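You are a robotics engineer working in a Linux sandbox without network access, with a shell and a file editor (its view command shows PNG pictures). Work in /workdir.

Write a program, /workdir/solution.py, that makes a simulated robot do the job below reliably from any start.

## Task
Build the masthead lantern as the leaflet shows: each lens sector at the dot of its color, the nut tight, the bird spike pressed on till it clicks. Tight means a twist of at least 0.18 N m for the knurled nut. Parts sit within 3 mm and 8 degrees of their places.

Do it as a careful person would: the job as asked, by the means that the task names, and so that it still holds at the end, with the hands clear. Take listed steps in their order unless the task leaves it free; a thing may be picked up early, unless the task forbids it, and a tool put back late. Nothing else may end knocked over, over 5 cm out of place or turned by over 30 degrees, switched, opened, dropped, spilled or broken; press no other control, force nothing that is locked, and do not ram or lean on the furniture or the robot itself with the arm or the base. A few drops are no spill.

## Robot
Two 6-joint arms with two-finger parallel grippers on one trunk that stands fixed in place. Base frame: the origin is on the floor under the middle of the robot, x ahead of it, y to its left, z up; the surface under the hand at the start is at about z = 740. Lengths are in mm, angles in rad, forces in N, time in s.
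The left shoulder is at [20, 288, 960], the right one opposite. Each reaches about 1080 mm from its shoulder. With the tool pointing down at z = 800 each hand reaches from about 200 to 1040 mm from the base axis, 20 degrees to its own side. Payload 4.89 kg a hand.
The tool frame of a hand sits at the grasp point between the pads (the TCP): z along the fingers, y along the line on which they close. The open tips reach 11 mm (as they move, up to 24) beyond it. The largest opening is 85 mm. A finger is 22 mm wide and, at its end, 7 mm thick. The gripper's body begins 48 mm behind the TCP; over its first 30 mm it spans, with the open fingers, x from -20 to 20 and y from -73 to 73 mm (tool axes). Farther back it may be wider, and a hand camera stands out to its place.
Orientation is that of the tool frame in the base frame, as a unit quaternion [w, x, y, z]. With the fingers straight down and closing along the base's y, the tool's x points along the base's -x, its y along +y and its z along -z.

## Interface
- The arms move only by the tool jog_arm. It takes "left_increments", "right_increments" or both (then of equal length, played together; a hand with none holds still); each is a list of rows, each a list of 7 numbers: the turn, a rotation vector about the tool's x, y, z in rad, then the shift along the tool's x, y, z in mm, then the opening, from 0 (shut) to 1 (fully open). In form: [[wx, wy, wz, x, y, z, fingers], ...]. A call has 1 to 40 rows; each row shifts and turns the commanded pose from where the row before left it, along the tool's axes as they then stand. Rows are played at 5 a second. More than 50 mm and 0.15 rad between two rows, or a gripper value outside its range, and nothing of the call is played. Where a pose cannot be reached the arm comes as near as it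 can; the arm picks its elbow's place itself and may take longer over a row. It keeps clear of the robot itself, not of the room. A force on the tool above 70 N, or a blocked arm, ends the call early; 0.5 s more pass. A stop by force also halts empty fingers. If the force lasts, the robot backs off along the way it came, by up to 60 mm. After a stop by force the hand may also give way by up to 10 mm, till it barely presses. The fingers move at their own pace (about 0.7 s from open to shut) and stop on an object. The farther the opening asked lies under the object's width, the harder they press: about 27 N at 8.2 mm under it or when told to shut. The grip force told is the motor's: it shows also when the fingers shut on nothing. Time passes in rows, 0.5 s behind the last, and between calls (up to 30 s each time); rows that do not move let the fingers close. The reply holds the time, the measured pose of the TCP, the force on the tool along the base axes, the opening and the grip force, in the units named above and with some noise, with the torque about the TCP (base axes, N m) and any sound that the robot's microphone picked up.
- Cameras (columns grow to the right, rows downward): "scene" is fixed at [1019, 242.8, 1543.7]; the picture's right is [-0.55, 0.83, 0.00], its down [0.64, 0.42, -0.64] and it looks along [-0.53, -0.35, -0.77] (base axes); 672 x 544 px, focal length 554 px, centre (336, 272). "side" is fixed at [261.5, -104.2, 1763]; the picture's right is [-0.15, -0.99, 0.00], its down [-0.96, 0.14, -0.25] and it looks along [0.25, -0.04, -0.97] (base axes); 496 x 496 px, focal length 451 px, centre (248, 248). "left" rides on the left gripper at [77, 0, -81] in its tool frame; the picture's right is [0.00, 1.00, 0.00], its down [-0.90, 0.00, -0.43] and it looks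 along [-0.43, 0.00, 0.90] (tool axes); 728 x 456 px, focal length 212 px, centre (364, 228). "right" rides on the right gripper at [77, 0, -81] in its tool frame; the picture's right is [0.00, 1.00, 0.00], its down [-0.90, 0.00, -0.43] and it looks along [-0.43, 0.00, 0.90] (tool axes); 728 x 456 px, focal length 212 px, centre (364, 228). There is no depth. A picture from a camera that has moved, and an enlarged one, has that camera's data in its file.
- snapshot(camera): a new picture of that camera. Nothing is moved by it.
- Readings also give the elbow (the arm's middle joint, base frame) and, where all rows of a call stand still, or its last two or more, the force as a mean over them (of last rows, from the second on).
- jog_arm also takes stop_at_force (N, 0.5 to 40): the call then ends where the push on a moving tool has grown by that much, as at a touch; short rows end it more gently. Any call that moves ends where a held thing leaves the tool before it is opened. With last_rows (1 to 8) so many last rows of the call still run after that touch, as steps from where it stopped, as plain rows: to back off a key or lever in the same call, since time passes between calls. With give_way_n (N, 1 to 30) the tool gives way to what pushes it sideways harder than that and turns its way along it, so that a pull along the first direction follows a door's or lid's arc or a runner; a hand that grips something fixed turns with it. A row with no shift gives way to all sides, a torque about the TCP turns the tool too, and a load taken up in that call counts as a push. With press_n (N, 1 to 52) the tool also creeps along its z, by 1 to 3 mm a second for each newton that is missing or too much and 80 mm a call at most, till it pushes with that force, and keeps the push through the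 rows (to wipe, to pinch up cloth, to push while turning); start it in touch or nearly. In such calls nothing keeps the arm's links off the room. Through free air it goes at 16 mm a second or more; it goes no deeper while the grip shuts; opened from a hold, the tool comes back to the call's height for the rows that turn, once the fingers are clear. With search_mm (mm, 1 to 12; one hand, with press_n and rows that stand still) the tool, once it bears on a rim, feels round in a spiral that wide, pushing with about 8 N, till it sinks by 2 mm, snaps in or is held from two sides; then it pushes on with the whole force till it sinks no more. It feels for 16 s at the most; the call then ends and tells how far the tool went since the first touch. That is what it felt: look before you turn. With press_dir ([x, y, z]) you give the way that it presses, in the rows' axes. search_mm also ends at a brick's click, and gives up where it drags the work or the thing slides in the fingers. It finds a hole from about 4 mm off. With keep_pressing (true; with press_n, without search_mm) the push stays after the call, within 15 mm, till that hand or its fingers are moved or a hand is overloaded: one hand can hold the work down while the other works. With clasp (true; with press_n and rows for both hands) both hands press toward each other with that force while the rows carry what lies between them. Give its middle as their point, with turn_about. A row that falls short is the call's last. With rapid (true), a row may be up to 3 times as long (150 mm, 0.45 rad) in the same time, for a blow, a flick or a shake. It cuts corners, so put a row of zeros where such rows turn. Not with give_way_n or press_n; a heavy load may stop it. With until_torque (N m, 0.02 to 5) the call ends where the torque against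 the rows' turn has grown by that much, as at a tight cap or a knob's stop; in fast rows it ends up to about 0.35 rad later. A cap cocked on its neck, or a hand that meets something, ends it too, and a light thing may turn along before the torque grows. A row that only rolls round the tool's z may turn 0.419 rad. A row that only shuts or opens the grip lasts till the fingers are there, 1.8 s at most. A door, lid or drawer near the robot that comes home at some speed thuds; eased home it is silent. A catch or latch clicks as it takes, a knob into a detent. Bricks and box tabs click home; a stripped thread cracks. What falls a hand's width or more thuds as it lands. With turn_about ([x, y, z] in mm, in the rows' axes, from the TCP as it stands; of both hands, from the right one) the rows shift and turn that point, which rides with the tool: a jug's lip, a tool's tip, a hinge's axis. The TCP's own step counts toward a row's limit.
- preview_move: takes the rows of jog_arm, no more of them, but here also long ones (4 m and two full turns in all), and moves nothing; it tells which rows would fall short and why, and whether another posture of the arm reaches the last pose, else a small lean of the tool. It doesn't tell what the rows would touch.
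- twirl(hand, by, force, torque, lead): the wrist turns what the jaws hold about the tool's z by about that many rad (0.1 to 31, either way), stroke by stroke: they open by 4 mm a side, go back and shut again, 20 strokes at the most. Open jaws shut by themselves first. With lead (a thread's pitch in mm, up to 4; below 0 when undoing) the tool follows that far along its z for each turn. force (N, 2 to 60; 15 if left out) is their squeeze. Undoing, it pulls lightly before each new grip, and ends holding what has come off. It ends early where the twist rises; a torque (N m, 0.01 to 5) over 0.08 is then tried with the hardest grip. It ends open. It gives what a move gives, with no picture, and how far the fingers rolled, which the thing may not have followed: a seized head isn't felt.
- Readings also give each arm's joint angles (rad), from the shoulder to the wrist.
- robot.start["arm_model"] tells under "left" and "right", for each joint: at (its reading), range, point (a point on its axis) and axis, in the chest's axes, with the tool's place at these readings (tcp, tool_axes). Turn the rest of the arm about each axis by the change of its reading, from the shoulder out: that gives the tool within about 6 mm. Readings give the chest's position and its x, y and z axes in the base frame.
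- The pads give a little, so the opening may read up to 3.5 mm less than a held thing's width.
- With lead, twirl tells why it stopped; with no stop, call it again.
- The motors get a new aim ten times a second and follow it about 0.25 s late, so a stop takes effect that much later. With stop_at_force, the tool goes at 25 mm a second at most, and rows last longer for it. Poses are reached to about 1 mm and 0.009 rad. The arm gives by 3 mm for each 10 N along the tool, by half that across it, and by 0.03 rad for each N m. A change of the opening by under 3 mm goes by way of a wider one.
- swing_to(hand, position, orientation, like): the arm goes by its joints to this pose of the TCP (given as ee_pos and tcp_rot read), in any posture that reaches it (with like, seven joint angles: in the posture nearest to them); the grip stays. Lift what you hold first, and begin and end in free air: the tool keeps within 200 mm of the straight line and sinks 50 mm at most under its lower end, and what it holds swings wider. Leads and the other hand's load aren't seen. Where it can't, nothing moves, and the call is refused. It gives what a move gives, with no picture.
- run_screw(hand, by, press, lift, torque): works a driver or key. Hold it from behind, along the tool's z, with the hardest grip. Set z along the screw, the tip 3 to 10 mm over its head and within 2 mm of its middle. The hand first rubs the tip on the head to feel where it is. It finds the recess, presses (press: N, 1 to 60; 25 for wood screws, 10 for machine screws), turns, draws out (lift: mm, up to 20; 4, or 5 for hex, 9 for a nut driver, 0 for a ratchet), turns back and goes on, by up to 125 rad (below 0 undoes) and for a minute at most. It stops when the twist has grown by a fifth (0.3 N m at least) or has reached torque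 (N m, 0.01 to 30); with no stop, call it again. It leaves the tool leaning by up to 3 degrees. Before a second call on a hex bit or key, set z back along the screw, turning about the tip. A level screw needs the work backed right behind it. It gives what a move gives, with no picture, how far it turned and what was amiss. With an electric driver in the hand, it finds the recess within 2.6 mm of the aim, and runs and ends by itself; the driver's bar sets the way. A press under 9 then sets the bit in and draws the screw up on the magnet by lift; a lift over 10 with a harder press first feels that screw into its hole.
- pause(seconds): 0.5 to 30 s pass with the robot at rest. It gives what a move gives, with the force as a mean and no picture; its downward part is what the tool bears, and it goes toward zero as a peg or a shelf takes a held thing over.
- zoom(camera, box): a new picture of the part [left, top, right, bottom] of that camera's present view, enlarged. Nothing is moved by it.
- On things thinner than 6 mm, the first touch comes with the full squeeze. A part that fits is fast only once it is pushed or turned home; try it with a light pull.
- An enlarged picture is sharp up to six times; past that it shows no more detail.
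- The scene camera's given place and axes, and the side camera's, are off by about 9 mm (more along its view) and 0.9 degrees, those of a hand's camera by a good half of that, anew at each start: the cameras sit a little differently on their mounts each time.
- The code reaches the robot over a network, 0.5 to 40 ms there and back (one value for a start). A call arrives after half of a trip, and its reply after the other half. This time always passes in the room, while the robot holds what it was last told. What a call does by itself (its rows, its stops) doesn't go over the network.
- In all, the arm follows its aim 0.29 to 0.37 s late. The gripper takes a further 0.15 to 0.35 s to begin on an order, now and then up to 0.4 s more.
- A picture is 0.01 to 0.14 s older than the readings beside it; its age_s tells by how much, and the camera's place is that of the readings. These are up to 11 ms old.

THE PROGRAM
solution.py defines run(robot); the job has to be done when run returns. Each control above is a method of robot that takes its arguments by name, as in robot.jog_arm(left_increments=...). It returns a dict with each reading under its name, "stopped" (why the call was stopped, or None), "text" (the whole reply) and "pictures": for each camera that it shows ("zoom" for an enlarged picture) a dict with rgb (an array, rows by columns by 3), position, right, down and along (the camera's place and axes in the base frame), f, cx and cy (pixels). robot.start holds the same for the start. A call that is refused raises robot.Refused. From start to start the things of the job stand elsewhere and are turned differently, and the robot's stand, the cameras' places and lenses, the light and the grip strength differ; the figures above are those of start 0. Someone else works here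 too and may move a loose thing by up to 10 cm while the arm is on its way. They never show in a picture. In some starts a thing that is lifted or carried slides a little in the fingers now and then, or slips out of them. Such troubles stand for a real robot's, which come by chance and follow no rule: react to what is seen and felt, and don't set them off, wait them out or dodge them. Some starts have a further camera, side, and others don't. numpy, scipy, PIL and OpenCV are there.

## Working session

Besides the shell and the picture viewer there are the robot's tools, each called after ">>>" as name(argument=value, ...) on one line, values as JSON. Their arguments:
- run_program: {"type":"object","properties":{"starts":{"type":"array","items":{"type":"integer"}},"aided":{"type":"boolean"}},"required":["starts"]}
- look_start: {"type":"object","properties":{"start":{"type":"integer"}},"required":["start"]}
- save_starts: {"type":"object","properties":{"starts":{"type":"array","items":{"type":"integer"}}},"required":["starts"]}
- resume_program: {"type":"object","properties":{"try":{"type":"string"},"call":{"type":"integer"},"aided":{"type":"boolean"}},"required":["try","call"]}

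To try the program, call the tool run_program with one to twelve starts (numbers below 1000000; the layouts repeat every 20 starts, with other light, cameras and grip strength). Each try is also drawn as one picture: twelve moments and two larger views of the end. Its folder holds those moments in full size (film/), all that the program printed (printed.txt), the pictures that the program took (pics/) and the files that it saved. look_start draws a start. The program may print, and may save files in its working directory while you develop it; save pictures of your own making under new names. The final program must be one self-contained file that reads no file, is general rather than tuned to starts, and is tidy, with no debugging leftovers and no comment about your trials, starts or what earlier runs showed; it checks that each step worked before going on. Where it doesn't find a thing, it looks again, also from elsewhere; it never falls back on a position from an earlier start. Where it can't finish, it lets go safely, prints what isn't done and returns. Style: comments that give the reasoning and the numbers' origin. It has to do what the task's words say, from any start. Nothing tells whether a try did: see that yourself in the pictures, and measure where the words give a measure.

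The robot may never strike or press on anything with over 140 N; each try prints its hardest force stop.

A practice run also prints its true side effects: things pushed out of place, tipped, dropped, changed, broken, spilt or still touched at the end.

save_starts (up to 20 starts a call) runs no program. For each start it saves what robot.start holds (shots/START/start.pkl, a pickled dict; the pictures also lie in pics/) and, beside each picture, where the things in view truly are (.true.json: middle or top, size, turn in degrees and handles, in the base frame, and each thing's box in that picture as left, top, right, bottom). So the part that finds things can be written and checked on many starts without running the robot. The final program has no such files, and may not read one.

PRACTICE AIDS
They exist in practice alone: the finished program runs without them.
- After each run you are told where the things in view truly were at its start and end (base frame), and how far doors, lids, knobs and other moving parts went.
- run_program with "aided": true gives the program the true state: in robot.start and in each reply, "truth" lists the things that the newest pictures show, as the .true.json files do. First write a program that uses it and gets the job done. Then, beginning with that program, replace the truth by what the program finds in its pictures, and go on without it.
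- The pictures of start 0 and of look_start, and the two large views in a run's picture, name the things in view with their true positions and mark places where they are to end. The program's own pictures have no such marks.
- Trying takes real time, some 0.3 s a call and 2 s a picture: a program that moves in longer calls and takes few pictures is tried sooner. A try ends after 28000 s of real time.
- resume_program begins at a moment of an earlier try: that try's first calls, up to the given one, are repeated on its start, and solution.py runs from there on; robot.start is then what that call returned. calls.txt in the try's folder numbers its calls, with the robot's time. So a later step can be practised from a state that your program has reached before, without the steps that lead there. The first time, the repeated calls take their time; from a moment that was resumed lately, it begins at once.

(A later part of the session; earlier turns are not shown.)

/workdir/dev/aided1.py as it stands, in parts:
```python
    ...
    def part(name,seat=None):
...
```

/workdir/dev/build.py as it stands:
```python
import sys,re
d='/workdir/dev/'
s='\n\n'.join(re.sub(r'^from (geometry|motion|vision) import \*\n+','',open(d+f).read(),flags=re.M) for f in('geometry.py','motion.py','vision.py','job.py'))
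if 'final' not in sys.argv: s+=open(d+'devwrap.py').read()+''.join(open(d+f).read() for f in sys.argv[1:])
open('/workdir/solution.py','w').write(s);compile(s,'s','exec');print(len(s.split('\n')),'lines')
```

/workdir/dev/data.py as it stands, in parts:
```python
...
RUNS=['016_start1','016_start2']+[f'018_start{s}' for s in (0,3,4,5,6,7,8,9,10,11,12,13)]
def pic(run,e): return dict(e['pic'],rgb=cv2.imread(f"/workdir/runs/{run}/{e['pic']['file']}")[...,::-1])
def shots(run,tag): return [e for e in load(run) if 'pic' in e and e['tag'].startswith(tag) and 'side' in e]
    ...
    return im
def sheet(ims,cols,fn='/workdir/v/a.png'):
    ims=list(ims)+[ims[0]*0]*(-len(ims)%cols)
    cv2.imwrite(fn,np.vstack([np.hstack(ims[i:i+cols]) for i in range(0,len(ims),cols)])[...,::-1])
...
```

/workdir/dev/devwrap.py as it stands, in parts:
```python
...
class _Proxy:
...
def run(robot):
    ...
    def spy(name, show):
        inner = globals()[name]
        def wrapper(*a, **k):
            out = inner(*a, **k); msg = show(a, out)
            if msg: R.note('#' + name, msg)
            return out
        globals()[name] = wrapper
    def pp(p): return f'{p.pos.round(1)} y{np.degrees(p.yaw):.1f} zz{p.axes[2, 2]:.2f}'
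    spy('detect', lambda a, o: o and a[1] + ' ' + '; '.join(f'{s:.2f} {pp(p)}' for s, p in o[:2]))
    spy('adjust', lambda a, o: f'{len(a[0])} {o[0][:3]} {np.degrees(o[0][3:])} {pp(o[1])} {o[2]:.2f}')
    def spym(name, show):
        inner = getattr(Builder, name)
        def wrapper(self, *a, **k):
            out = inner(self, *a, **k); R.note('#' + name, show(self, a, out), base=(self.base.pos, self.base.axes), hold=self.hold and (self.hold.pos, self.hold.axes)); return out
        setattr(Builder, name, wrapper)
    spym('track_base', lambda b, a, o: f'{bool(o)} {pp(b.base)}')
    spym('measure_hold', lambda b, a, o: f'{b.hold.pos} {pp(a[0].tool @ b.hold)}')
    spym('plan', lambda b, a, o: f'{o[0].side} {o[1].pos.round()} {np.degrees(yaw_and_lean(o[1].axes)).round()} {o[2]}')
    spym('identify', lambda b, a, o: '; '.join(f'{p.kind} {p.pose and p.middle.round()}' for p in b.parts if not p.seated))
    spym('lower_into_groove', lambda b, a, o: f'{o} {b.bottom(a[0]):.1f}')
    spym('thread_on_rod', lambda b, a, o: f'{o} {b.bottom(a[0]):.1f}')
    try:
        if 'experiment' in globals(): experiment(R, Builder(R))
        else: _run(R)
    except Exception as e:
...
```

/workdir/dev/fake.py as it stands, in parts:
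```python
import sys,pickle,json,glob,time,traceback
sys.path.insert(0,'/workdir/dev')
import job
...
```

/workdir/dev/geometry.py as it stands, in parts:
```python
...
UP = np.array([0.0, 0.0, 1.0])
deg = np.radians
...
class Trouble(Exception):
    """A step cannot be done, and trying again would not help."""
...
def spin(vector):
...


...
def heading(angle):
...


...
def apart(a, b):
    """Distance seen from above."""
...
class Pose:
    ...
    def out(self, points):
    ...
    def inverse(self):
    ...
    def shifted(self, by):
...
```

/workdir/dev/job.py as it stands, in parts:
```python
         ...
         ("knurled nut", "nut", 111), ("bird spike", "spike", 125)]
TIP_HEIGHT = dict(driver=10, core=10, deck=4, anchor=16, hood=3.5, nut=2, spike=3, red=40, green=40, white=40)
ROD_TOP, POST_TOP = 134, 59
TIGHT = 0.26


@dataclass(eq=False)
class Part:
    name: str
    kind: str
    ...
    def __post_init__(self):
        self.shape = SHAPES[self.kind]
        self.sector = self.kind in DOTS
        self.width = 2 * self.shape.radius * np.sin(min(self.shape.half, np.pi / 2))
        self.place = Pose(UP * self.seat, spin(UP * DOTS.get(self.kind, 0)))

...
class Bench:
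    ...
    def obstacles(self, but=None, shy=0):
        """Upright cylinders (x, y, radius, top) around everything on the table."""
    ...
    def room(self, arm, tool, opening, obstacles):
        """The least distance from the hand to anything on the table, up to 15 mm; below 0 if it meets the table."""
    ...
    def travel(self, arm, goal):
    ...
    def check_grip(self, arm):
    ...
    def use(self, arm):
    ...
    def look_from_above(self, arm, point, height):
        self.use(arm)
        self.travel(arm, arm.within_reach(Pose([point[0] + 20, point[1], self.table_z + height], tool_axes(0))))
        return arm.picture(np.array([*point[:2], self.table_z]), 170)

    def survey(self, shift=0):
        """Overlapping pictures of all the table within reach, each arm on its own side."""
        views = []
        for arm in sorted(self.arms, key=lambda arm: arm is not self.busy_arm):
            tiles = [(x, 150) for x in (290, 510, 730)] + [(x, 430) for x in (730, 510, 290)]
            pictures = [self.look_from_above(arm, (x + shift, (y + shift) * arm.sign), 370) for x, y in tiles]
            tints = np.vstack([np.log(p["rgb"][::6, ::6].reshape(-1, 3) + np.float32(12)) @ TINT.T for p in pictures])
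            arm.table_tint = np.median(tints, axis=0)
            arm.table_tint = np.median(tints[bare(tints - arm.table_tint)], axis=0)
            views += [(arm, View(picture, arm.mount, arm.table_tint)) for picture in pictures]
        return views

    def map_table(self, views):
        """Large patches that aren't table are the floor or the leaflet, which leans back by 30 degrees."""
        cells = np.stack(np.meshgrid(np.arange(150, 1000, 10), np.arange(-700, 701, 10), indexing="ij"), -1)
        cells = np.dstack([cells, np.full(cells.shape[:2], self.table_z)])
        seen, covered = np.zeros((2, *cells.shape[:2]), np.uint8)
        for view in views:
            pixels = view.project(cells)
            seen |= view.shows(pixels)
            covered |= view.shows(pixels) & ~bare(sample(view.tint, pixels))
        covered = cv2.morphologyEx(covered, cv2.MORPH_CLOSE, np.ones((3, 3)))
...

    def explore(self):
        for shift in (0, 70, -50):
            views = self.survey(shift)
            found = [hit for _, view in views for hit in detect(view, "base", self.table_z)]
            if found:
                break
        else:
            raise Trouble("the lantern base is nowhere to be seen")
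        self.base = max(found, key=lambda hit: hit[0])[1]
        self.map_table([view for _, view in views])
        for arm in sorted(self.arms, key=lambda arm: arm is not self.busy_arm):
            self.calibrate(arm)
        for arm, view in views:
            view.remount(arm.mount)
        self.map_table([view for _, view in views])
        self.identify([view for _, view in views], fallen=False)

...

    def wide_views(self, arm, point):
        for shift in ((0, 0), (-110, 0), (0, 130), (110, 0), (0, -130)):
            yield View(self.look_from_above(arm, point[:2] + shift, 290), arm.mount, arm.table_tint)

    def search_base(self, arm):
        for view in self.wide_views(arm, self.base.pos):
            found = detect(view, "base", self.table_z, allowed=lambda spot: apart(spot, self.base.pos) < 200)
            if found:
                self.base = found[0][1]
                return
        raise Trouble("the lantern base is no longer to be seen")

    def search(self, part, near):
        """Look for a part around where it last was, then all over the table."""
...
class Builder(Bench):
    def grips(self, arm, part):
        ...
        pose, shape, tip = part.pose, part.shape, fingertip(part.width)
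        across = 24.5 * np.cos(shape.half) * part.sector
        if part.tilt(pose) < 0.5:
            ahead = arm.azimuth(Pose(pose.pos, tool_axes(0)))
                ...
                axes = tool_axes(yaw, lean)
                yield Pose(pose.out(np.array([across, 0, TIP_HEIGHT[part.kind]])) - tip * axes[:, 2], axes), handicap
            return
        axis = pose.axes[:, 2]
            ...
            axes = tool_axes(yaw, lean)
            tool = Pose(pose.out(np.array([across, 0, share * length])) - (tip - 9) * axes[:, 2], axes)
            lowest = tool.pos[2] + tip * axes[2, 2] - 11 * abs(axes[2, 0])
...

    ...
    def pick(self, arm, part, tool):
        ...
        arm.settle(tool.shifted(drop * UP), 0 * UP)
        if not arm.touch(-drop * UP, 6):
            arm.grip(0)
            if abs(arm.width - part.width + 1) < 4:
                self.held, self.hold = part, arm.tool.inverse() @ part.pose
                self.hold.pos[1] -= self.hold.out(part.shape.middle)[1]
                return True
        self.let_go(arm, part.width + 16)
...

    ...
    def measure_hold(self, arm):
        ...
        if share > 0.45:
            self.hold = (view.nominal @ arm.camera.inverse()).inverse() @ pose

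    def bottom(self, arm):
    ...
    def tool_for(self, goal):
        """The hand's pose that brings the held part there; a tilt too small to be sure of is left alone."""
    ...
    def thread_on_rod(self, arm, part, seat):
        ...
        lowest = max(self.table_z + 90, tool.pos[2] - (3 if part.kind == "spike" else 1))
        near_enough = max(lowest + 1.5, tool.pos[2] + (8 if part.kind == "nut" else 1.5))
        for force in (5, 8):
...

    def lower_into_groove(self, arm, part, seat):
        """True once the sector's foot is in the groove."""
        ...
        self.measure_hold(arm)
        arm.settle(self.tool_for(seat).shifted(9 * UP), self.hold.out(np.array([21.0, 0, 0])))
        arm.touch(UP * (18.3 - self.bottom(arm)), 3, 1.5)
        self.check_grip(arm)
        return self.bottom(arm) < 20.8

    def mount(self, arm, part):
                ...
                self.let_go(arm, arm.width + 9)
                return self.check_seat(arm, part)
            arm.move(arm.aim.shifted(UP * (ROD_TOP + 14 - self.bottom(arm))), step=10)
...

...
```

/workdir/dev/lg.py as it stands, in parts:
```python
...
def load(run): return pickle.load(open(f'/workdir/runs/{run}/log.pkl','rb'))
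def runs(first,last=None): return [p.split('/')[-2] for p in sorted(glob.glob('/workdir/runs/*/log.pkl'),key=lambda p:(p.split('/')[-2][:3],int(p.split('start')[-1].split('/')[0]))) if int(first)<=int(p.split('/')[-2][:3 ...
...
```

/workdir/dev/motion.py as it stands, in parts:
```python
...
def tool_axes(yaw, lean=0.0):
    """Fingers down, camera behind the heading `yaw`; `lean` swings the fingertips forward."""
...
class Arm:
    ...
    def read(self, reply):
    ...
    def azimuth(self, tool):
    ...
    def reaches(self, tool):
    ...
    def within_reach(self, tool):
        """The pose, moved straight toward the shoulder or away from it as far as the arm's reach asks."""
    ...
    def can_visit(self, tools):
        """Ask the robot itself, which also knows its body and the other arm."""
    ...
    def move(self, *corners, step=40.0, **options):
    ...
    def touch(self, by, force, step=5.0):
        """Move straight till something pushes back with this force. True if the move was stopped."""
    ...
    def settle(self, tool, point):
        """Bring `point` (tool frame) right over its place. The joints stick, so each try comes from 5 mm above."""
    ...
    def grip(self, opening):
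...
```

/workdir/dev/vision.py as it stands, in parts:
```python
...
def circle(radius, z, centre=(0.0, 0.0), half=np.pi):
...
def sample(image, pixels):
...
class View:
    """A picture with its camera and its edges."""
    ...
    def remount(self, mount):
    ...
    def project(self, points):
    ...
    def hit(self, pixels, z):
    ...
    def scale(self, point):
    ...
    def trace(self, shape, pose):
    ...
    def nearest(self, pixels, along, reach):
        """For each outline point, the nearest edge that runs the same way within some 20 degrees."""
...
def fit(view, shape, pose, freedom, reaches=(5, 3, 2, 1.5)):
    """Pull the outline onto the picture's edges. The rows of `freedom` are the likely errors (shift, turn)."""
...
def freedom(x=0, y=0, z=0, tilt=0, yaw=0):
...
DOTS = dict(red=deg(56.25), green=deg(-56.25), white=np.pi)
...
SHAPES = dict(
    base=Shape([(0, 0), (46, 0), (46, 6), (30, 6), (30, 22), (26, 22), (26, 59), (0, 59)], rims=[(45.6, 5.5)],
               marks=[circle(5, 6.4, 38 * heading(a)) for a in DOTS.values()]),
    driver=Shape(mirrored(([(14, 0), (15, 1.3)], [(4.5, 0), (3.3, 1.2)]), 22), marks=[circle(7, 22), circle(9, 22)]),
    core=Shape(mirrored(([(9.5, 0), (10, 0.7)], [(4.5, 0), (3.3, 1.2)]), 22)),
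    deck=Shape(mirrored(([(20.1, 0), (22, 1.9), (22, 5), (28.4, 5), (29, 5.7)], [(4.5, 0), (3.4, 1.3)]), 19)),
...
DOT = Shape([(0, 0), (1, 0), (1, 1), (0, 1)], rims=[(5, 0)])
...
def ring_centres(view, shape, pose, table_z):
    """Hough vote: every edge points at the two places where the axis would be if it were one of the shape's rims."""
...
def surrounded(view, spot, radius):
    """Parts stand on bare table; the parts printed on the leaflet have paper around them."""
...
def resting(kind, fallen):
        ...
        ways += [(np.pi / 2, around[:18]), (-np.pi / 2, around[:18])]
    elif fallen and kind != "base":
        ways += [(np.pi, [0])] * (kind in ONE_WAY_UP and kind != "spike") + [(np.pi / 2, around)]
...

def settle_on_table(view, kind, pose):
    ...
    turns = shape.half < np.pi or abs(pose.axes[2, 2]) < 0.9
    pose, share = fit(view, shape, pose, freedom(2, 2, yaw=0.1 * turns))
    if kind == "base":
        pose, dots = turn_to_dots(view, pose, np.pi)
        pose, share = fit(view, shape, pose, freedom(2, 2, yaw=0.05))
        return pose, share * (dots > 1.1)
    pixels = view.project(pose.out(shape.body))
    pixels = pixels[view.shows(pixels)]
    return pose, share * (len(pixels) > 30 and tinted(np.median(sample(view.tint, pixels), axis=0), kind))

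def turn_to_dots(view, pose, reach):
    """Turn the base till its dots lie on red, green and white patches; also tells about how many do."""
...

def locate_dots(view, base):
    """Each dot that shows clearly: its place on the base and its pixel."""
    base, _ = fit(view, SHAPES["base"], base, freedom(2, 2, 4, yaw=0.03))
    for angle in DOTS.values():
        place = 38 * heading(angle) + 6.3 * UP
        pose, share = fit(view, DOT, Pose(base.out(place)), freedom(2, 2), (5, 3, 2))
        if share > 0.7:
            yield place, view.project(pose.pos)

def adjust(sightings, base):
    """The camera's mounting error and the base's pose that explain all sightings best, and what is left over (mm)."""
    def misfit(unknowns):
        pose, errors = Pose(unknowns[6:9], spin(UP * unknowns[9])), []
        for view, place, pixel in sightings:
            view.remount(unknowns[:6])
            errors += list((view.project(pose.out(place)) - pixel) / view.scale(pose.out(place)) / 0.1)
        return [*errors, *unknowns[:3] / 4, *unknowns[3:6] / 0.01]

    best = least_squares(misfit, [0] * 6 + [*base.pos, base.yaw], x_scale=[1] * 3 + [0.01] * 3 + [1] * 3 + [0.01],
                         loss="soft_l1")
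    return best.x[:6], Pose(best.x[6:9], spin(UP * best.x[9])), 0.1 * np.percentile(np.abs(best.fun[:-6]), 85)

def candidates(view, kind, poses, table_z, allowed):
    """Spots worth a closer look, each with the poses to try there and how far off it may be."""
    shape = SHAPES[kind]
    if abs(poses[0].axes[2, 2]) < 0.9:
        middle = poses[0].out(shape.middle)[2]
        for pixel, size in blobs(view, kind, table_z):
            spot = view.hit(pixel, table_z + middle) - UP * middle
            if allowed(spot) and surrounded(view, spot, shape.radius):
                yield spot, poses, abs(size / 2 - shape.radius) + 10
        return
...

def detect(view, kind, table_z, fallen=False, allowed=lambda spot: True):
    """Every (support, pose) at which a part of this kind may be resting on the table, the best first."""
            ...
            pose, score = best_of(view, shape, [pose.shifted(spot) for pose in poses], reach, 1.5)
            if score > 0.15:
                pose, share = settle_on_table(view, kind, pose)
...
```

```bash
cd /workdir/dev; python - <<'E'
s=open('vision.py').read()
s=s.replace('''    pose, share = fit(view, shape, pose, freedom(2, 2, yaw=0.1 * turns))
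    if kind == "base":
        pose, dots = turn_to_dots(view, pose, np.pi)
        pose, share = fit(view, shape, pose, freedom(2, 2, yaw=0.05))
        return pose, share * (dots > 1.1)
''','''    if kind == "base":
        pose, _ = fit(view, shape, pose, freedom(4, 4, 8), (12, 8, 5, 3))
        pose, dots = turn_to_dots(view, pose, np.pi)
        pose, share = fit(view, shape, pose, freedom(2, 2, 3, yaw=0.05))
        return pose, share * (dots > 1.1)
    pose, share = fit(view, shape, pose, freedom(2, 2, yaw=0.1 * turns))
''').replace("if score > 0.15:","if score > 0.15 or kind == \"base\":")
i=s.index("def locate_dots");j=s.index("def candidates")
s=s[:i]+'''def locate_dots(view, base):
    """Each dot that shows clearly: the view, the dot's place on the base and its pixel."""
    for angle in DOTS.values():
        place = 38 * heading(angle) + 6.3 * UP
        pose, share = fit(view, DOT, Pose(base.out(place)), freedom(2, 2), (5, 3, 2))
        if share > 0.7:
            yield view, place, view.project(pose.pos)

def adjust(seen):
    """From (view, base as it appears there): the camera's mounting error, the base's true pose, and the misfit in mm."""
    def unpack(unknowns):
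        for view, _ in seen:
            view.remount(unknowns[:6])
        return Pose(unknowns[6:9], spin(UP * unknowns[9]))

    def misfit(unknowns):
        base = unpack(unknowns)
        errors = [(view.project(base.out(place)) - pixel) / view.scale(base.out(place)) for view, place, pixel in dots]
        return [*np.ravel(errors) / 0.1, *unknowns[:3] / 4, *unknowns[3:6] / 0.01]

    unknowns = [0] * 6 + [*seen[0][1].pos, seen[0][1].yaw]
    for _ in range(2):
        dots = [dot for view, base in seen for dot in locate_dots(view, base)]
        if len(dots) < 12:
            return None, None, np.inf
        best = least_squares(misfit, unknowns, x_scale=[1] * 3 + [0.01] * 3 + [1] * 3 + [0.01], loss="soft_l1")
        unknowns, base = best.x, unpack(best.x)
        seen = [(view, base) for view, _ in seen]
    return unknowns[:6], base, 0.1 * np.percentile(np.abs(best.fun[:-6]), 85)

'''+s[j:]
open('vision.py','w').write(s)
s=open('job.py').read()
i=s.index("        self.use(arm)\n        for _ in range(3):\n            sightings");j=s.index("    def wide_views")
s=s[:i]+'''        self.use(arm)
        for _ in range(3):
            seen = []
            for turn, lean, offset in CALIBRATION_POSES:
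                axes = tool_axes(arm.azimuth(Pose(self.base.pos, tool_axes(0))) + deg(turn), deg(lean))
                tool = arm.within_reach(Pose(self.base.pos - axes @ offset, axes))
                while self.room(arm, tool, arm.opening, self.obstacles(shy=10)) < 15:
                    tool = arm.within_reach(tool.shifted(15 * UP))
                if not (arm.reaches(tool) and arm.can_visit([tool])):
                    continue
                self.travel(arm, tool)
                view, before = self.view(arm, self.base.pos, 80), self.base
                found = detect(view, "base", self.table_z, allowed=lambda spot: apart(spot, before.pos) < 30)
                if found:
                    seen.append((view, found[0][1]))
                else:
                    self.search_base(arm)
                    seen *= bool(apart(self.base.pos, before.pos) < 25)
            mount, base, misfit = adjust(seen) if seen else (None, None, np.inf)
            if misfit < 0.3:
                arm.mount, self.base, self.table_z = mount, base, base.pos[2]
                return
        raise Trouble(f"the {arm.side} camera cannot be calibrated")

'''+s[j:]
s=s.replace("TIGHT = 0.26\n","""TIGHT = 0.26
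CALIBRATION_POSES = [(0, 0, (0, 0, 400)), (0, 0, (0, 100, 190)), (90, -25, (0, 0, 190)), (90, 20, (0, 0, 190)),
                     (90, 0, (100, 0, 82)), (0, 0, (0, 0, 170)), (-90, 0, (100, 0, 82)), (-90, 20, (0, 0, 190)),
                     (-90, -25, (0, 0, 190)), (-90, 0, (0, 0, 400)), (0, 0, (0, -100, 190))]
HANGS_ABOVE = dict(driver=70, core=45, deck=30, nut=8)
""")
s=s.replace("        self.base = max(found, key=lambda hit: hit[0])[1]\n","        self.base = self.grounded(max(found, key=lambda hit: hit[0])[1])\n")
s=s.replace("                self.base = found[0][1]\n","                self.base = self.grounded(found[0][1])\n")
s=s.replace("    def explore(self):","    def grounded(self, pose):\n        return pose.shifted(UP * (self.table_z - pose.pos[2]))\n\n    def explore(self):")
s=s.replace("red=40, green=40, white=40","red=40.5, green=40.5, white=40.5")
s=s.replace('''        self.place = Pose(UP * self.seat''','''        self.grip_point = np.array([24.5 * np.cos(self.shape.half) * self.sector, 0, TIP_HEIGHT[self.kind]])
        self.place = Pose(UP * self.seat''')
s=s.replace("        across = 24.5 * np.cos(shape.half) * part.sector\n","").replace("pose.out(np.array([across, 0, TIP_HEIGHT[part.kind]]))","pose.out(part.grip_point)").replace("np.array([across, 0, share * length])","np.array([part.grip_point[0], 0, share * length])")
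s=s.replace('''                self.held, self.hold = part, arm.tool.inverse() @ part.pose
                self.hold.pos[1] -= self.hold.out(part.shape.middle)[1]
''','''                self.held = part
                self.note_hold(arm.tool, part.pose)
''')
s=s.replace('''            self.hold = (view.nominal @ arm.camera.inverse()).inverse() @ pose
''','''            self.note_hold(view.nominal @ arm.camera.inverse(), pose)

    def note_hold(self, tool, pose):
        """Across the fingers the part is always in the middle, whatever the camera says."""
        self.hold = tool.inverse() @ pose
        self.off_middle = self.hold.out(self.held.grip_point)[1]
        self.hold.pos[1] -= self.off_middle
''')
i=s.index("        near_enough = max(");j=s.index("    def lower_into_groove")
s=s[:i]+'''        for force in (6, 10, 14):
            stopped = arm.touch(UP * (lowest - arm.aim.pos[2]), force)
            self.check_grip(arm)
            height = self.bottom(arm) - part.seat
            if not stopped or height < (8 if part.kind == "nut" else 1) or force > 6 and self.bottom(arm) > ROD_TOP - 3:
                break
        return height < HANGS_ABOVE.get(part.kind, 1.8)

'''+s[j:]
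s=s.replace('''        arm.settle(self.tool_for(seat).shifted(9 * UP), self.hold.out(np.array([21.0, 0, 0])))
        arm.touch(UP * (18.3 - self.bottom(arm)), 3, 1.5)
        self.check_grip(arm)
        return self.bottom(arm) < 20.8
''','''        arm.move(self.tool_for(seat).shifted(9 * UP - 0.7 * seat.axes[:, 0]), step=2)
        arm.touch(UP * (18 - self.bottom(arm)), 8, 1.5)
        self.check_grip(arm)
        return self.bottom(arm) < 21
''')
s=s.replace('''        if not arm.touch(-drop * UP, 6):
            arm.grip(0)''','''        if not arm.touch(-drop * UP, 6):
            if abs(arm.tool.pos[2] - tool.pos[2]) > 0.6:
                arm.move(arm.aim.shifted(0.8 * UP * (tool.pos[2] - arm.tool.pos[2])))
            arm.grip(0)''')
open('job.py','w').write(s)
s=open('devwrap.py').read()
s=s.replace("spy('adjust', lambda a, o: f'{len(a[0])}","spy('adjust', lambda a, o: 'failed' if o[0] is None else f'{len(a[0])}").replace("f'{b.hold.pos} {pp","f'{b.hold.pos} off {b.off_middle:.2f} {pp")
open('devwrap.py','w').write(s)
E
cat > d2.py <<'E'
import sys;sys.path.insert(0,'/workdir/dev')
from lg import load,runs
from job import *
np.set_printoptions(precision=2,suppress=True,linewidth=170)
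def pic(run,e): return dict(e['pic'],rgb=cv2.imread(f"/workdir/runs/{run}/{e['pic']['file']}")[...,::-1])
def shots(run,pat): 
    import re;return [e for e in load(run) if 'pic' in e and re.search(pat,e['tag'])]
def mkview(run,e):
    p=pic(run,e);v=View(p,e['mount'],e['tint']);v.p=p;return v
def kindof(name):
    for k in SHAPES:
        if k in name.split(): return k
def truths(e,k): return [t for t in e.get('truth',[]) if kindof(t['name'])==k]
def draw(view,items,size=None,centre=None,out=300):
    im=((view.p['rgb']/255.)**.6*255).astype('u1');s=1;o=np.zeros(2)
    if size:
        c=view.project(centre);h=size*view.scale(centre);s=out/(2*h);o=c-h
        im=cv2.warpAffine(im,np.array([[s,0,-o[0]*s],[0,s,-o[1]*s]]),(out,out),flags=cv2.INTER_CUBIC)
    im=np.ascontiguousarray(im)
    for S,P in items:
        _,px,al=view.trace(S,P);f,_=view.nearest(px,al,1.5)
        for u,g in zip(px,f): cv2.circle(im,tuple(((u-o)*s*16).astype(int)),12,(0,255,0) if g else (255,0,255),-1,cv2.LINE_AA,4)
    return im
def sheet(ims,cols,fn='/workdir/v/a.png'):
    ims=list(ims)+[ims[0]*0]*(-len(ims)%cols)
    cv2.imwrite(fn,np.vstack([np.hstack(ims[i:i+cols]) for i in range(0,len(ims),cols)])[...,::-1])
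def text(im,s,y=13): cv2.putText(im,s,(3,y),0,.45,(255,255,0),1,cv2.LINE_AA);return im
E
python - <<'E'
from d2 import *
for run in runs(20):
    E=shots(run,'calibrate$');seen=[]
    for e in [e for e in E if e['side']=='left'][:8]:
        v=mkview(run,e);t=np.array(truths(e,'base')[0]['centre'])
        f=detect(v,'base',740,allowed=lambda s:apart(s,t)<30);print([(round(s,2),p.pos.round(1)) for s,p in f[:1]],end='')
        if f: seen.append((v,f[0][1]))
    m,b,s=adjust(seen);print('\n',m[:3],np.degrees(m[3:]),b.pos,s)
E
```

```text
[(np.float64(0.95), array([546.8, 113.7, 752.2]))][][][(np.float64(0.88), array([552. ,  99.3, 747.7]))][(np.float64(0.58), array([547.5, 113.2, 743.1]))][][(np.float64(0.44), array([553.5, 113.2, 740.7]))][(np.float64(0.59), array([544.9, 112.7, 749.4]))]Traceback (most recent call last):
  File "<stdin>", line 8, in <module>
TypeError: 'NoneType' object is not subscriptable
```

```bash
cd /workdir/dev; python - <<'E'
from d2 import *
run='020_start21';ims=[]
for e in [e for e in shots(run,'calibrate$') if e['side']=='left'][:8]:
    v=mkview(run,e);t=np.array([*truths(e,'base')[0]['centre'][:2],740]);S=SHAPES['base']
    rc=ring_centres(v,S,Pose(0*UP),740)[:100];i=np.flatnonzero(apart(rc,t)<30)[:3]
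    f=detect(v,'base',740,allowed=lambda s:apart(s,t)<30)
    P=f[0][1] if f else Pose(rc[i[0]])
    tint=np.median(sample(v.tint,v.project(P.out(S.body))),axis=0)
    print(i,tint,e['tint'],surrounded(v,P.pos,46),turn_to_dots(v,P,np.pi)[1])
    ims.append(draw(v,[(S,P)],75,t,300))
sheet(ims,4)
E
```

```text
[0] [-0.28  0.02] [ 1.56 -0.25] True 2.696
[0] [-0.31  0.04] [ 1.56 -0.25] True 1.224
[ 0 67] [-0.32  0.03] [ 1.56 -0.25] True 1.512
[0] [-0.32  0.02] [ 1.56 -0.25] True 2.32
[0] [-0.32  0.02] [ 1.56 -0.25] True 2.1999999999999997
[ 0 18] [-0.31  0.04] [ 1.56 -0.25] True 1.1280000000000001
[ 0 45] [-0.29  0.02] [ 1.56 -0.25] True 2.04
[0 1] [-0.29  0.03] [ 1.56 -0.25] True 1.6640000000000001
```

View /workdir/v/a.png

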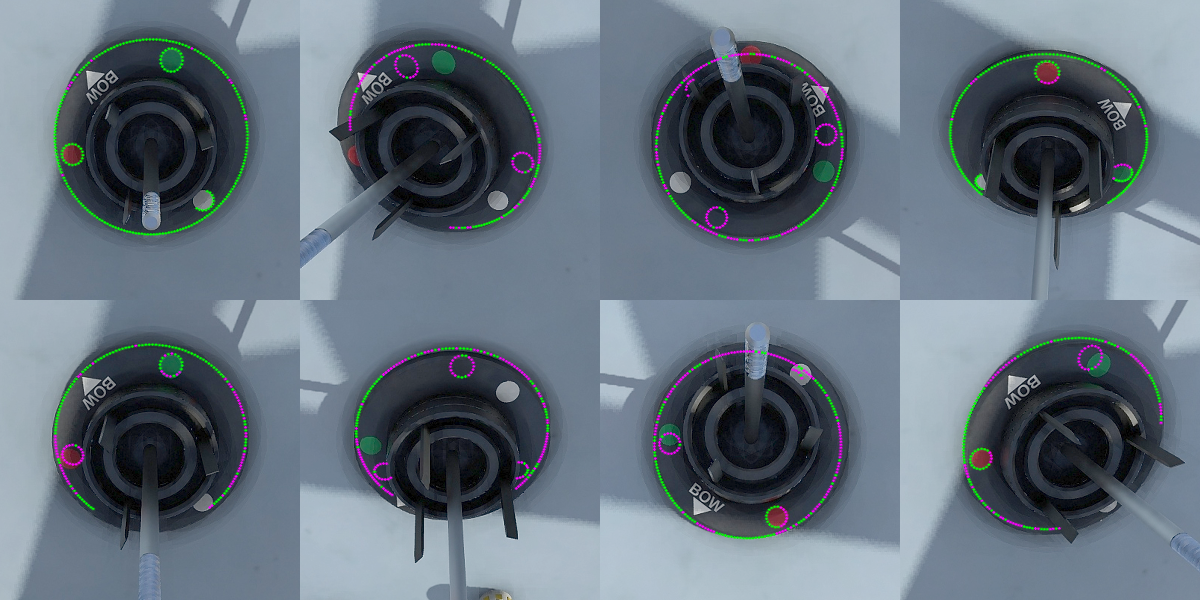

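```bash
cd /workdir/dev; python - <<'E'
s=open('vision.py').read()
i=s.index('    if kind == "base":\n        pose, _ = fit');j=s.index("    pose, share = fit(view, shape, pose, freedom(2, 2, yaw=0.1 * turns))")
s=s[:i]+s[j:]
s=s.replace(''' or kind == "base":''',':').replace('''    elif fallen and kind != "base":''','''    elif fallen:''')
s+='''

def detect_base(view, table_z, allowed=lambda spot: True):
    """The best (support, pose) of the base, or None. The camera may sit a centimetre off along its view, so
    several distances are tried."""
    shape, found = SHAPES["base"], []
    for z in table_z + np.array([0, -6, 6, -12, 12]):
        for spot, _, _ in islice(candidates(view, "base", [Pose(0 * UP)], z, allowed), 2):
            pose, _ = fit(view, shape, Pose(spot), freedom(2, 2, 2))
            pose, dots = turn_to_dots(view, pose, np.pi)
            if dots > 0.7:
                pose, share = fit(view, shape, pose, freedom(2, 2, 2, yaw=0.05), (8, 5, 3, 2, 1.5))
                found.append((share * min(1, turn_to_dots(view, pose, deg(4))[1] / 1.5), pose))
    best = max(found, key=lambda hit: hit[0], default=(0, None))
    return best if best[0] > 0.3 else None
'''
open('vision.py','w').write(s)
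s=open('job.py').read()
s=s.replace('''found = [hit for _, view in views for hit in detect(view, "base", self.table_z)]''','''found = list(filter(None, (detect_base(view, self.table_z) for _, view in views)))''')
s=s.replace('''detect(view, "base", self.table_z, allowed=lambda''','''detect_base(view, self.table_z, lambda''').replace("seen.append((view, found[0][1]))","seen.append((view, found[1]))").replace("self.base = self.grounded(found[0][1])","self.base = self.grounded(found[1])")
open('job.py','w').write(s)
s=open('devwrap.py').read()
s=s.replace("    spy('adjust'","    spy('detect_base', lambda a, o: o and f'{o[0]:.2f} {pp(o[1])}')\n    spy('adjust'")
open('devwrap.py','w').write(s)
E
python - <<'E'
from d2 import *
import time
for run in runs(20):
    E=shots(run,'calibrate$');seen=[];t0=time.time()
    for e in [e for e in E if e['side']=='left'][:8]:
        v=mkview(run,e);t=np.array(truths(e,'base')[0]['centre'])
        f=detect_base(v,740,allowed=lambda s:apart(s,t)<30);print(f and f'{f[0]:.2f} {f[1].pos.round()}',end=' ')
        if f: seen.append((v,f[1]))
    m,b,s=adjust(seen);print('\n',m[:3],np.degrees(m[3:]),b.pos,s,time.time()-t0);t0=time.time()
    print([f and f'{f[0]:.2f} {f[1].pos.round()}' for f in [detect_base(mkview(run,e),740) for e in shots(run,'survey')]],time.time()-t0)
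E
python build.py
```

```text
0.95 [547. 114. 752.] 0.89 [546. 114. 751.] 0.94 [553. 109. 754.] 0.91 [552.  99. 748.] 0.59 [548. 113. 743.] 0.91 [559. 121. 748.] 0.91 [555. 112. 754.] 0.52 [544. 112. 753.] 
 [ 1.12  2.11 12.41] [ 0.01 -0.17 -0.38] [553.81 110.69 739.95] 0.11501900809467235 7.165101528167725
[None, None, None, None, None, None, None, None, None, None, None, None] 2.986860513687134
0.86 [344.  13. 742.] 0.84 [344.  14. 742.] 0.90 [349.  10. 743.] 0.91 [348.   8. 740.] 0.81 [343.  14. 742.] 0.90 [350.  19. 740.] 0.88 [349.  17. 743.] 0.82 [343.  14. 742.] 
 [2.82 4.66 2.9 ] [ 0.37 -0.05  0.06] [348.25  13.32 740.18] 0.12006690033667972 6.756499767303467
[None, None, None, None, None, None, None, None, None, None, None, None] 3.421203851699829
1244 lines
```

>>> run_program(starts=[21,24,30,32], aided=true)

```text
start 21: the program ran to its end; ended at 496 s after 292 calls; force stops 0; side effects: none; picture: runs/021_start21/film.png
truly, at the start (base frame, mm): lantern base middle [554.0, 111.0, 807.0], turned -66.0 degrees; red lens sector middle [466.0, 214.0, 762.0], turned 172.0 degrees; green lens sector middle [394.0, -62.0, 762.0], turned 71.0 degrees; white lens sector middle [515.0, -84.0, 762.0], turned 61.0 degrees; driver module middle [422.0, 21.0, 751.0], turned 57.0 degrees; lamp core middle [525.0, -7.0, 751.0], turned -78.0 degrees; lamp core middle [363.0, -273.0, 751.0], turned -32.0 degrees; middle deck middle [454.0, 302.0, 749.0], turned 57.0 degrees; anchor light lens middle [552.0, -173.0, 756.0], turned 105.0 degrees; lantern hood middle [642.0, 333.0, 747.0], turned 97.0 degrees; knurled nut middle [680.0, -35.0, 746.0], turned -27.0 degrees; bird spike middle [679.0, 41.0, 766.0], turned -65.0 degrees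; leaflet middle [849.0, 76.0, 873.0], turned -99.0 degrees
truly, at the end (base frame, mm): lantern base middle [554.0, 111.0, 807.0], turned -66.0 degrees; red lens sector middle [551.0, 91.0, 778.0], turned -101.0 degrees; green lens sector middle [531.0, 125.0, 778.0], turned 148.0 degrees; white lens sector middle [571.0, 117.0, 778.0], turned 23.0 degrees; driver module middle [554.0, 110.0, 761.0], turned 49.0 degrees; lamp core middle [554.0, 110.0, 783.0], turned -75.0 degrees; lamp core middle [554.0, 111.0, 825.0], turned 2.0 degrees; middle deck middle [554.0, 110.0, 804.0], turned 43.0 degrees; anchor light lens middle [555.0, 111.0, 825.0], turned 129.0 degrees; lantern hood middle [554.0, 111.0, 844.0], turned 72.0 degrees; knurled nut middle [680.0, -35.0, 746.0], turned -27.0 degrees; bird spike middle [679.0, 41.0, 766.0], turned -65.0 degrees; leaflet middle [849.0, 76.0, 873.0], turned -99.0 degrees
EXC Trouble('the lantern base cannot be measured')
t 496 cpu 82 pics 80

start 24: the program ran to its end; ended at 501 s after 298 calls; force stops 0; side effects: none; picture: runs/021_start24/film.png
truly, at the start (base frame, mm): lantern base middle [348.0, 14.0, 807.0], turned -26.0 degrees; red lens sector middle [300.0, 270.0, 762.0], turned -122.0 degrees; green lens sector middle [447.0, 42.0, 762.0], turned 67.0 degrees; white lens sector middle [391.0, -312.0, 762.0], turned 39.0 degrees; driver module middle [332.0, 191.0, 751.0], turned 51.0 degrees; lamp core middle [508.0, 21.0, 751.0], turned -54.0 degrees; lamp core middle [289.0, -186.0, 751.0], turned 132.0 degrees; middle deck middle [434.0, 294.0, 749.0], turned 12.0 degrees; anchor light lens middle [384.0, -204.0, 756.0], turned -138.0 degrees; lantern hood middle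 [528.0, 122.0, 747.0], turned -40.0 degrees; knurled nut middle [550.0, -120.0, 746.0], turned -15.0 degrees; bird spike middle [414.0, -89.0, 766.0], turned 4.0 degrees; leaflet middle [703.0, -71.0, 873.0], turned -87.0 degrees
truly, at the end (base frame, mm): lantern base middle [349.0, 13.0, 807.0], turned -26.0 degrees; red lens sector middle [360.0, -3.0, 778.0], turned -59.0 degrees; green lens sector middle [330.0, 11.0, 778.0], turned -172.0 degrees; white lens sector middle [358.0, 29.0, 778.0], turned 64.0 degrees; driver module middle [350.0, 13.0, 761.0], turned 40.0 degrees; lamp core middle [350.0, 14.0, 783.0], turned -15.0 degrees; lamp core middle [349.0, 13.0, 825.0], turned 153.0 degrees; middle deck middle [349.0, 14.0, 804.0], turned -2.0 degrees; anchor light lens middle [350.0, 14.0, 825.0], turned -110.0 degrees; lantern hood middle [349.0, 13.0, 844.0], turned -24.0 degrees; knurled nut middle [550.0, -120.0, 746.0], turned -15.0 degrees; bird spike middle [414.0, -89.0, 766.0], turned 4.0 degrees; leaflet middle [703.0, -71.0, 873.0], turned -87.0 degrees
EXC Trouble('the lantern base cannot be measured')
t 500 cpu 87 pics 78

start 30: the program ran to its end; ended at 424 s after 227 calls; force stops 0; side effects: none; picture: runs/021_start30/film.png
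truly, at the start (base frame, mm): lantern base middle [625.0, 304.0, 807.0], turned 76.0 degrees; red lens sector middle [357.0, 77.0, 762.0], turned -20.0 degrees; green lens sector middle [387.0, -109.0, 762.0], turned 126.0 degrees; white lens sector middle [511.0, -311.0, 762.0], turned -85.0 degrees; driver module middle [543.0, 55.0, 751.0], turned 85.0 degrees; lamp core middle [655.0, 189.0, 751.0], turned 148.0 degrees; lamp core middle [351.0, -263.0, 751.0], turned -152.0 degrees; middle deck middle [430.0, 160.0, 749.0], turned -12.0 degrees; anchor light lens middle [647.0, -143.0, 756.0], turned -33.0 degrees; lantern hood middle [536.0, -45.0, 747.0], turned 84.0 degrees; knurled nut middle [430.0, 5.0, 746.0], turned 96.0 degrees; bird spike middle [573.0, -276.0, 766.0], turned 6.0 degrees; leaflet middle [824.0, -42.0, 873.0], turned -88.0 degrees
truly, at the end (base frame, mm): lantern base middle [625.0, 304.0, 807.0], turned 76.0 degrees; red lens sector middle [640.0, 317.0, 778.0], turned 40.0 degrees; green lens sector middle [629.0, 224.0, 746.0], turned -4.0 degrees; white lens sector middle [511.0, -311.0, 762.0], turned -85.0 degrees; driver module middle [625.0, 304.0, 761.0], turned 103.0 degrees; lamp core middle [625.0, 304.0, 783.0], turned 162.0 degrees; lamp core middle [351.0, -263.0, 751.0], turned -152.0 degrees; middle deck middle [430.0, 160.0, 749.0], turned -12.0 degrees; anchor light lens middle [647.0, -143.0, 756.0], turned -33.0 degrees; lantern hood middle [536.0, -45.0, 747.0], turned 84.0 degrees; knurled nut middle [430.0, 5.0, 746.0], turned 96.0 degrees; bird spike middle [573.0, -276.0, 766.0], turned 6.0 degrees; leaflet middle [824.0, -42.0, 873.0], turned -88.0 degrees
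EXC Trouble('the green sector could not be put in place')
t 424 cpu 85 pics 73

start 32: the program ran to its end; ended at 482 s after 255 calls; force stops 0; side effects: none; picture: runs/021_start32/film.png
truly, at the start (base frame, mm): lantern base middle [303.0, -25.0, 807.0], turned -84.0 degrees; red lens sector middle [389.0, 46.0, 762.0], turned -160.0 degrees; green lens sector middle [377.0, -77.0, 762.0], turned -5.0 degrees; white lens sector middle [334.0, -226.0, 762.0], turned -171.0 degrees; driver module middle [487.0, -250.0, 751.0], turned 25.0 degrees; lamp core middle [236.0, 123.0, 751.0], turned -145.0 degrees; lamp core middle [483.0, 24.0, 751.0], turned -97.0 degrees; middle deck middle [431.0, 219.0, 749.0], turned -142.0 degrees; anchor light lens middle [297.0, -340.0, 756.0], turned -136.0 degrees; lantern hood middle [613.0, 136.0, 747.0], turned -3.0 degrees; knurled nut middle [391.0, -152.0, 746.0], turned 160.0 degrees; bird spike middle [560.0, -191.0, 766.0], turned -1.0 degrees; leaflet middle [701.0, -127.0, 873.0], turned -87.0 degrees
truly, at the end (base frame, mm): lantern base middle [303.0, -25.0, 807.0], turned -84.0 degrees; red lens sector middle [294.0, -42.0, 778.0], turned -118.0 degrees; green lens sector middle [286.0, -4.0, 778.0], turned 130.0 degrees; white lens sector middle [320.0, -23.0, 778.0], turned 6.0 degrees; driver module middle [303.0, -25.0, 761.0], turned 62.0 degrees; lamp core middle [303.0, -25.0, 783.0], turned -161.0 degrees; lamp core middle [303.0, -25.0, 825.0], turned -114.0 degrees; middle deck middle [303.0, -25.0, 804.0], turned 178.0 degrees; anchor light lens middle [303.0, -26.0, 825.0], turned -119.0 degrees; lantern hood middle [613.0, 136.0, 747.0], turned -3.0 degrees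; knurled nut middle [391.0, -152.0, 746.0], turned 160.0 degrees; bird spike middle [560.0, -191.0, 766.0], turned -1.0 degrees; leaflet middle [701.0, -127.0, 873.0], turned -87.0 degrees
EXC Trouble('the hood lies where no hand can take it')
t 482 cpu 80 pics 69
```

```bash
cd /workdir/dev; ls ../runs | tail -4
```

```text
021_start21
021_start24
021_start30
021_start32
```

```bash
cd /workdir/dev; python - <<'E'
from d2 import *
import re
for run in runs(21):
    L=[e for e in load(run) if e['call']=='note']
    print(run,[e['msg'][8:] for e in L if e['msg'].startswith('#adjust')])
    print(' off',[float(re.search(r'off (\S+)',e['msg'])[1]) for e in L if '#measure_hold' in e['msg']])
    print(' ',[e['tag'].split(':')[0][:3]+e['msg'].split(' ',1)[1][0]+e['msg'].split()[-1] for e in L if '#thread' in e['msg'] or '#lower' in e['msg']])
    print(' ',[re.sub(r'.* (\S+ \[)',r'\1',e['msg']) for e in L if 'check_seat' in e['tag'] and e['msg'][0]!='#'])
E
python lg.py 021_start21 470 999 '^N' | cut -c1-120|head -8; python lg.py 021_start30 290 350 '^N|stop|left the' green| cut -c1-200|head -24
```

```text
021_start21 ['11 [ 0.99  2.15 12.92] [ 0.05 -0.17 -0.33] [553.8 110.7 739.8] y-156.2 zz1.00 0.14', '11 [ 3.72 -4.9  15.09] [-0.59  0.37  0.04] [553.8 110.4 739.8] y-156.2 zz1.00 0.19']
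 off [-0.34, -0.47, -0.24, -0.52, -0.62, -0.52, -0.48, -0.45, -0.54, -0.47, -0.44, -0.02]
  ['driT57.1', 'corT56.3', 'redT18.4', 'greT18.7', 'whiT19.0', 'decT65.5', 'corT73.9', 'ancT69.0', 'hooT97.0']
  ['0.61 [ 0.38 -0.11  1.28]', '0.47 [ 0.01 -0.46  0.57]', '0.67 [-0.96 -0.23 -1.1 ]', '0.38 [ 0.09 -0.89  0.16]', '0.43 [-0.56 -0.03 -0.14]', '0.75 [-0.11 -0.11  0.25]', '0.66 [0.05 0.41 0.48]', '0.8 [-0.95  0.53 -0.22]']
021_start24 ['11 [2.63 3.85 2.81] [0.2  0.   0.07] [348.3  13.4 740.1] y-116.3 zz1.00 0.23', '11 [-2.41  2.1  -1.8 ] [-0.36  0.44  0.24] [348.4  13.8 740.1] y-116.3 zz1.00 0.18']
 off [0.03, 0.06, 0.06, 0.21, 0.06, 0.25, 0.07, 0.03, -0.0, 0.01, -0.01, 0.03]
  ['driT56.5', 'corT56.5', 'redT18.8', 'greT18.3', 'whiT18.6', 'decT66.1', 'corT74.4', 'ancT69.6', 'hooT97.4']
  ['0.8 [-0.22 -0.26  0.05]', '0.57 [-0.31 -0.33  0.81]', '0.84 [-0.46  0.21 -0.77]', '0.88 [-0.62 -0.19 -0.44]', '0.73 [-0.9  -0.18  0.06]', '0.8 [-0.36  0.06 -0.03]', '0.68 [-0.19  0.16  0.48]', '0.82 [-0.79  0.48 -0.02]']
021_start30 ['11 [ 5.53 -3.41  8.84] [ 0.17 -0.06  0.16] [625.2 303.2 739.7] y-13.6 zz1.00 0.21', '11 [ 1.24 -1.17  1.51] [-0.36 -0.14  0.47] [625.3 303.1 740. ] y-13.6 zz1.00 0.28']
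 off [-0.08, -0.42, -0.18, -0.19, -0.2]
  ['driT56.9', 'corT55.2', 'redT18.5']
  ['0.76 [-0.14  0.4   0.21]', '0.66 [ 0.22 -0.07  0.84]', '0.63 [-0.2  -0.21  0.52]']
021_start32 ['11 [-2.18 -6.41  4.09] [0.58 0.21 0.05] [302.5 -24.7 740.3] y-173.6 zz1.00 0.19', '11 [ 1.63 -0.32  9.18] [ 0.14 -0.72 -0.33] [302.2 -24.6 740. ] y-173.6 zz1.00 0.20']
 off [0.0, 0.15, -0.03, -0.01, 0.15, 0.16, 0.1, 0.02, -0.02, -0.03, -0.1]
  ['driT56.5', 'corT56.6', 'redT18.1', 'greT18.8', 'whiT18.3', 'decT70.2', 'corT74.1', 'ancT69.4']
  ['0.75 [-0.14 -0.33  0.27]', '0.64 [ 0.28 -0.27  0.58]', '0.58 [-0.32 -0.18 -0.3 ]', '0.42 [ 0.34 -1.09  1.29]', '0.79 [-1.06  0.12 -0.09]', '0.78 [ 0.16  0.26 -0.03]', '0.58 [0.3  0.12 0.44]', '0.8 [0.23 0.8  0.43]']
477.8 hood: #thread_on_rod True 97.0
482.9 hood:check_s/inspect #track_base False [554.6 110.3 739.8] y-157.5 zz1.00
485.6 hood:inspect/search_ #detect_base 0.60 [553.6 110.7 746.1] y-156.9 zz1.00
488.0 hood:check_s/inspect #track_base False [553.6 110.7 739.8] y-156.9 zz1.00
490.5 hood:inspect/search_ #detect_base 0.58 [553.4 110.7 740.7] y-155.9 zz1.00
493.3 hood:check_s/inspect #track_base False [553.4 110.7 739.8] y-155.9 zz1.00
495.9 hood:inspect/search_ #detect_base 0.60 [553.6 110.5 741.7] y-156.1 zz1.00
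495.9 : run
292.0 green:pick/search #detect green 0.81 [ 399. -124.9 740. ] y126.8 zz1.00
292.0 green: #plan left [ 387. -108. 802.] [-53. 15.] True
295.8 green:pick #detect green 0.70 [ 399.2 -125. 740. ] y127.1 zz1.00
308.4 green:hover_o #track_base True [625.3 303.2 740. ] y-13.6 zz1.00
308.4 green:hover_o #measure_hold [-4.16 -0.29 66.05] off -0.20 [625.7 303.6 887.3] y-71.1 zz1.00
310.0 green:lower_i l [634.3,282.4,925.9] F[0.0,0.4,0.1] w0.1 heard: thud | row 3 : the held thing left the tool [628.0,226.0,750.0] y-20.0 t96
312.6 green: The green sector slipped from the fingers.
321.0 green:search #detect green 0.58 [625.8 201.8 766. ] y87.4 zz0.00; 0.42 [635.4 240.5 725.7] y78.9 zz0.00
321.0 green: #plan left [626. 214. 764.] [87. 45.] False
326.4 green:pick #detect green 0.40 [627.5 200.1 766. ] y87.1 zz0.00
331.3 green:pick/search #detect green 0.76 [630.8 245.6 725.7] y86.3 zz0.00; 0.66 [626.8 201.8 766. ] y86.1 zz0.00
331.3 green: #plan left [629. 217. 766.] [86. 30.] False
336.7 green:pick #detect green 0.44 [624.3 227.6 740. ] y-80.6 zz1.00; 0.40 [629.9 200.9 766. ] y91.3 zz0.00
341.4 green:pick/search #detect green 0.82 [631.1 245.7 725.7] y86.6 zz0.00; 0.68 [626.9 201.8 766. ] y86.3 zz0.00
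341.4 green: #plan left [629. 217. 766.] [87. 30.] False
346.9 green:pick #detect green 0.44 [630.1 200.3 766. ] y91.3 zz0.00; 0.39 [625.1 226.9 740. ] y-84.2 zz1.00
```

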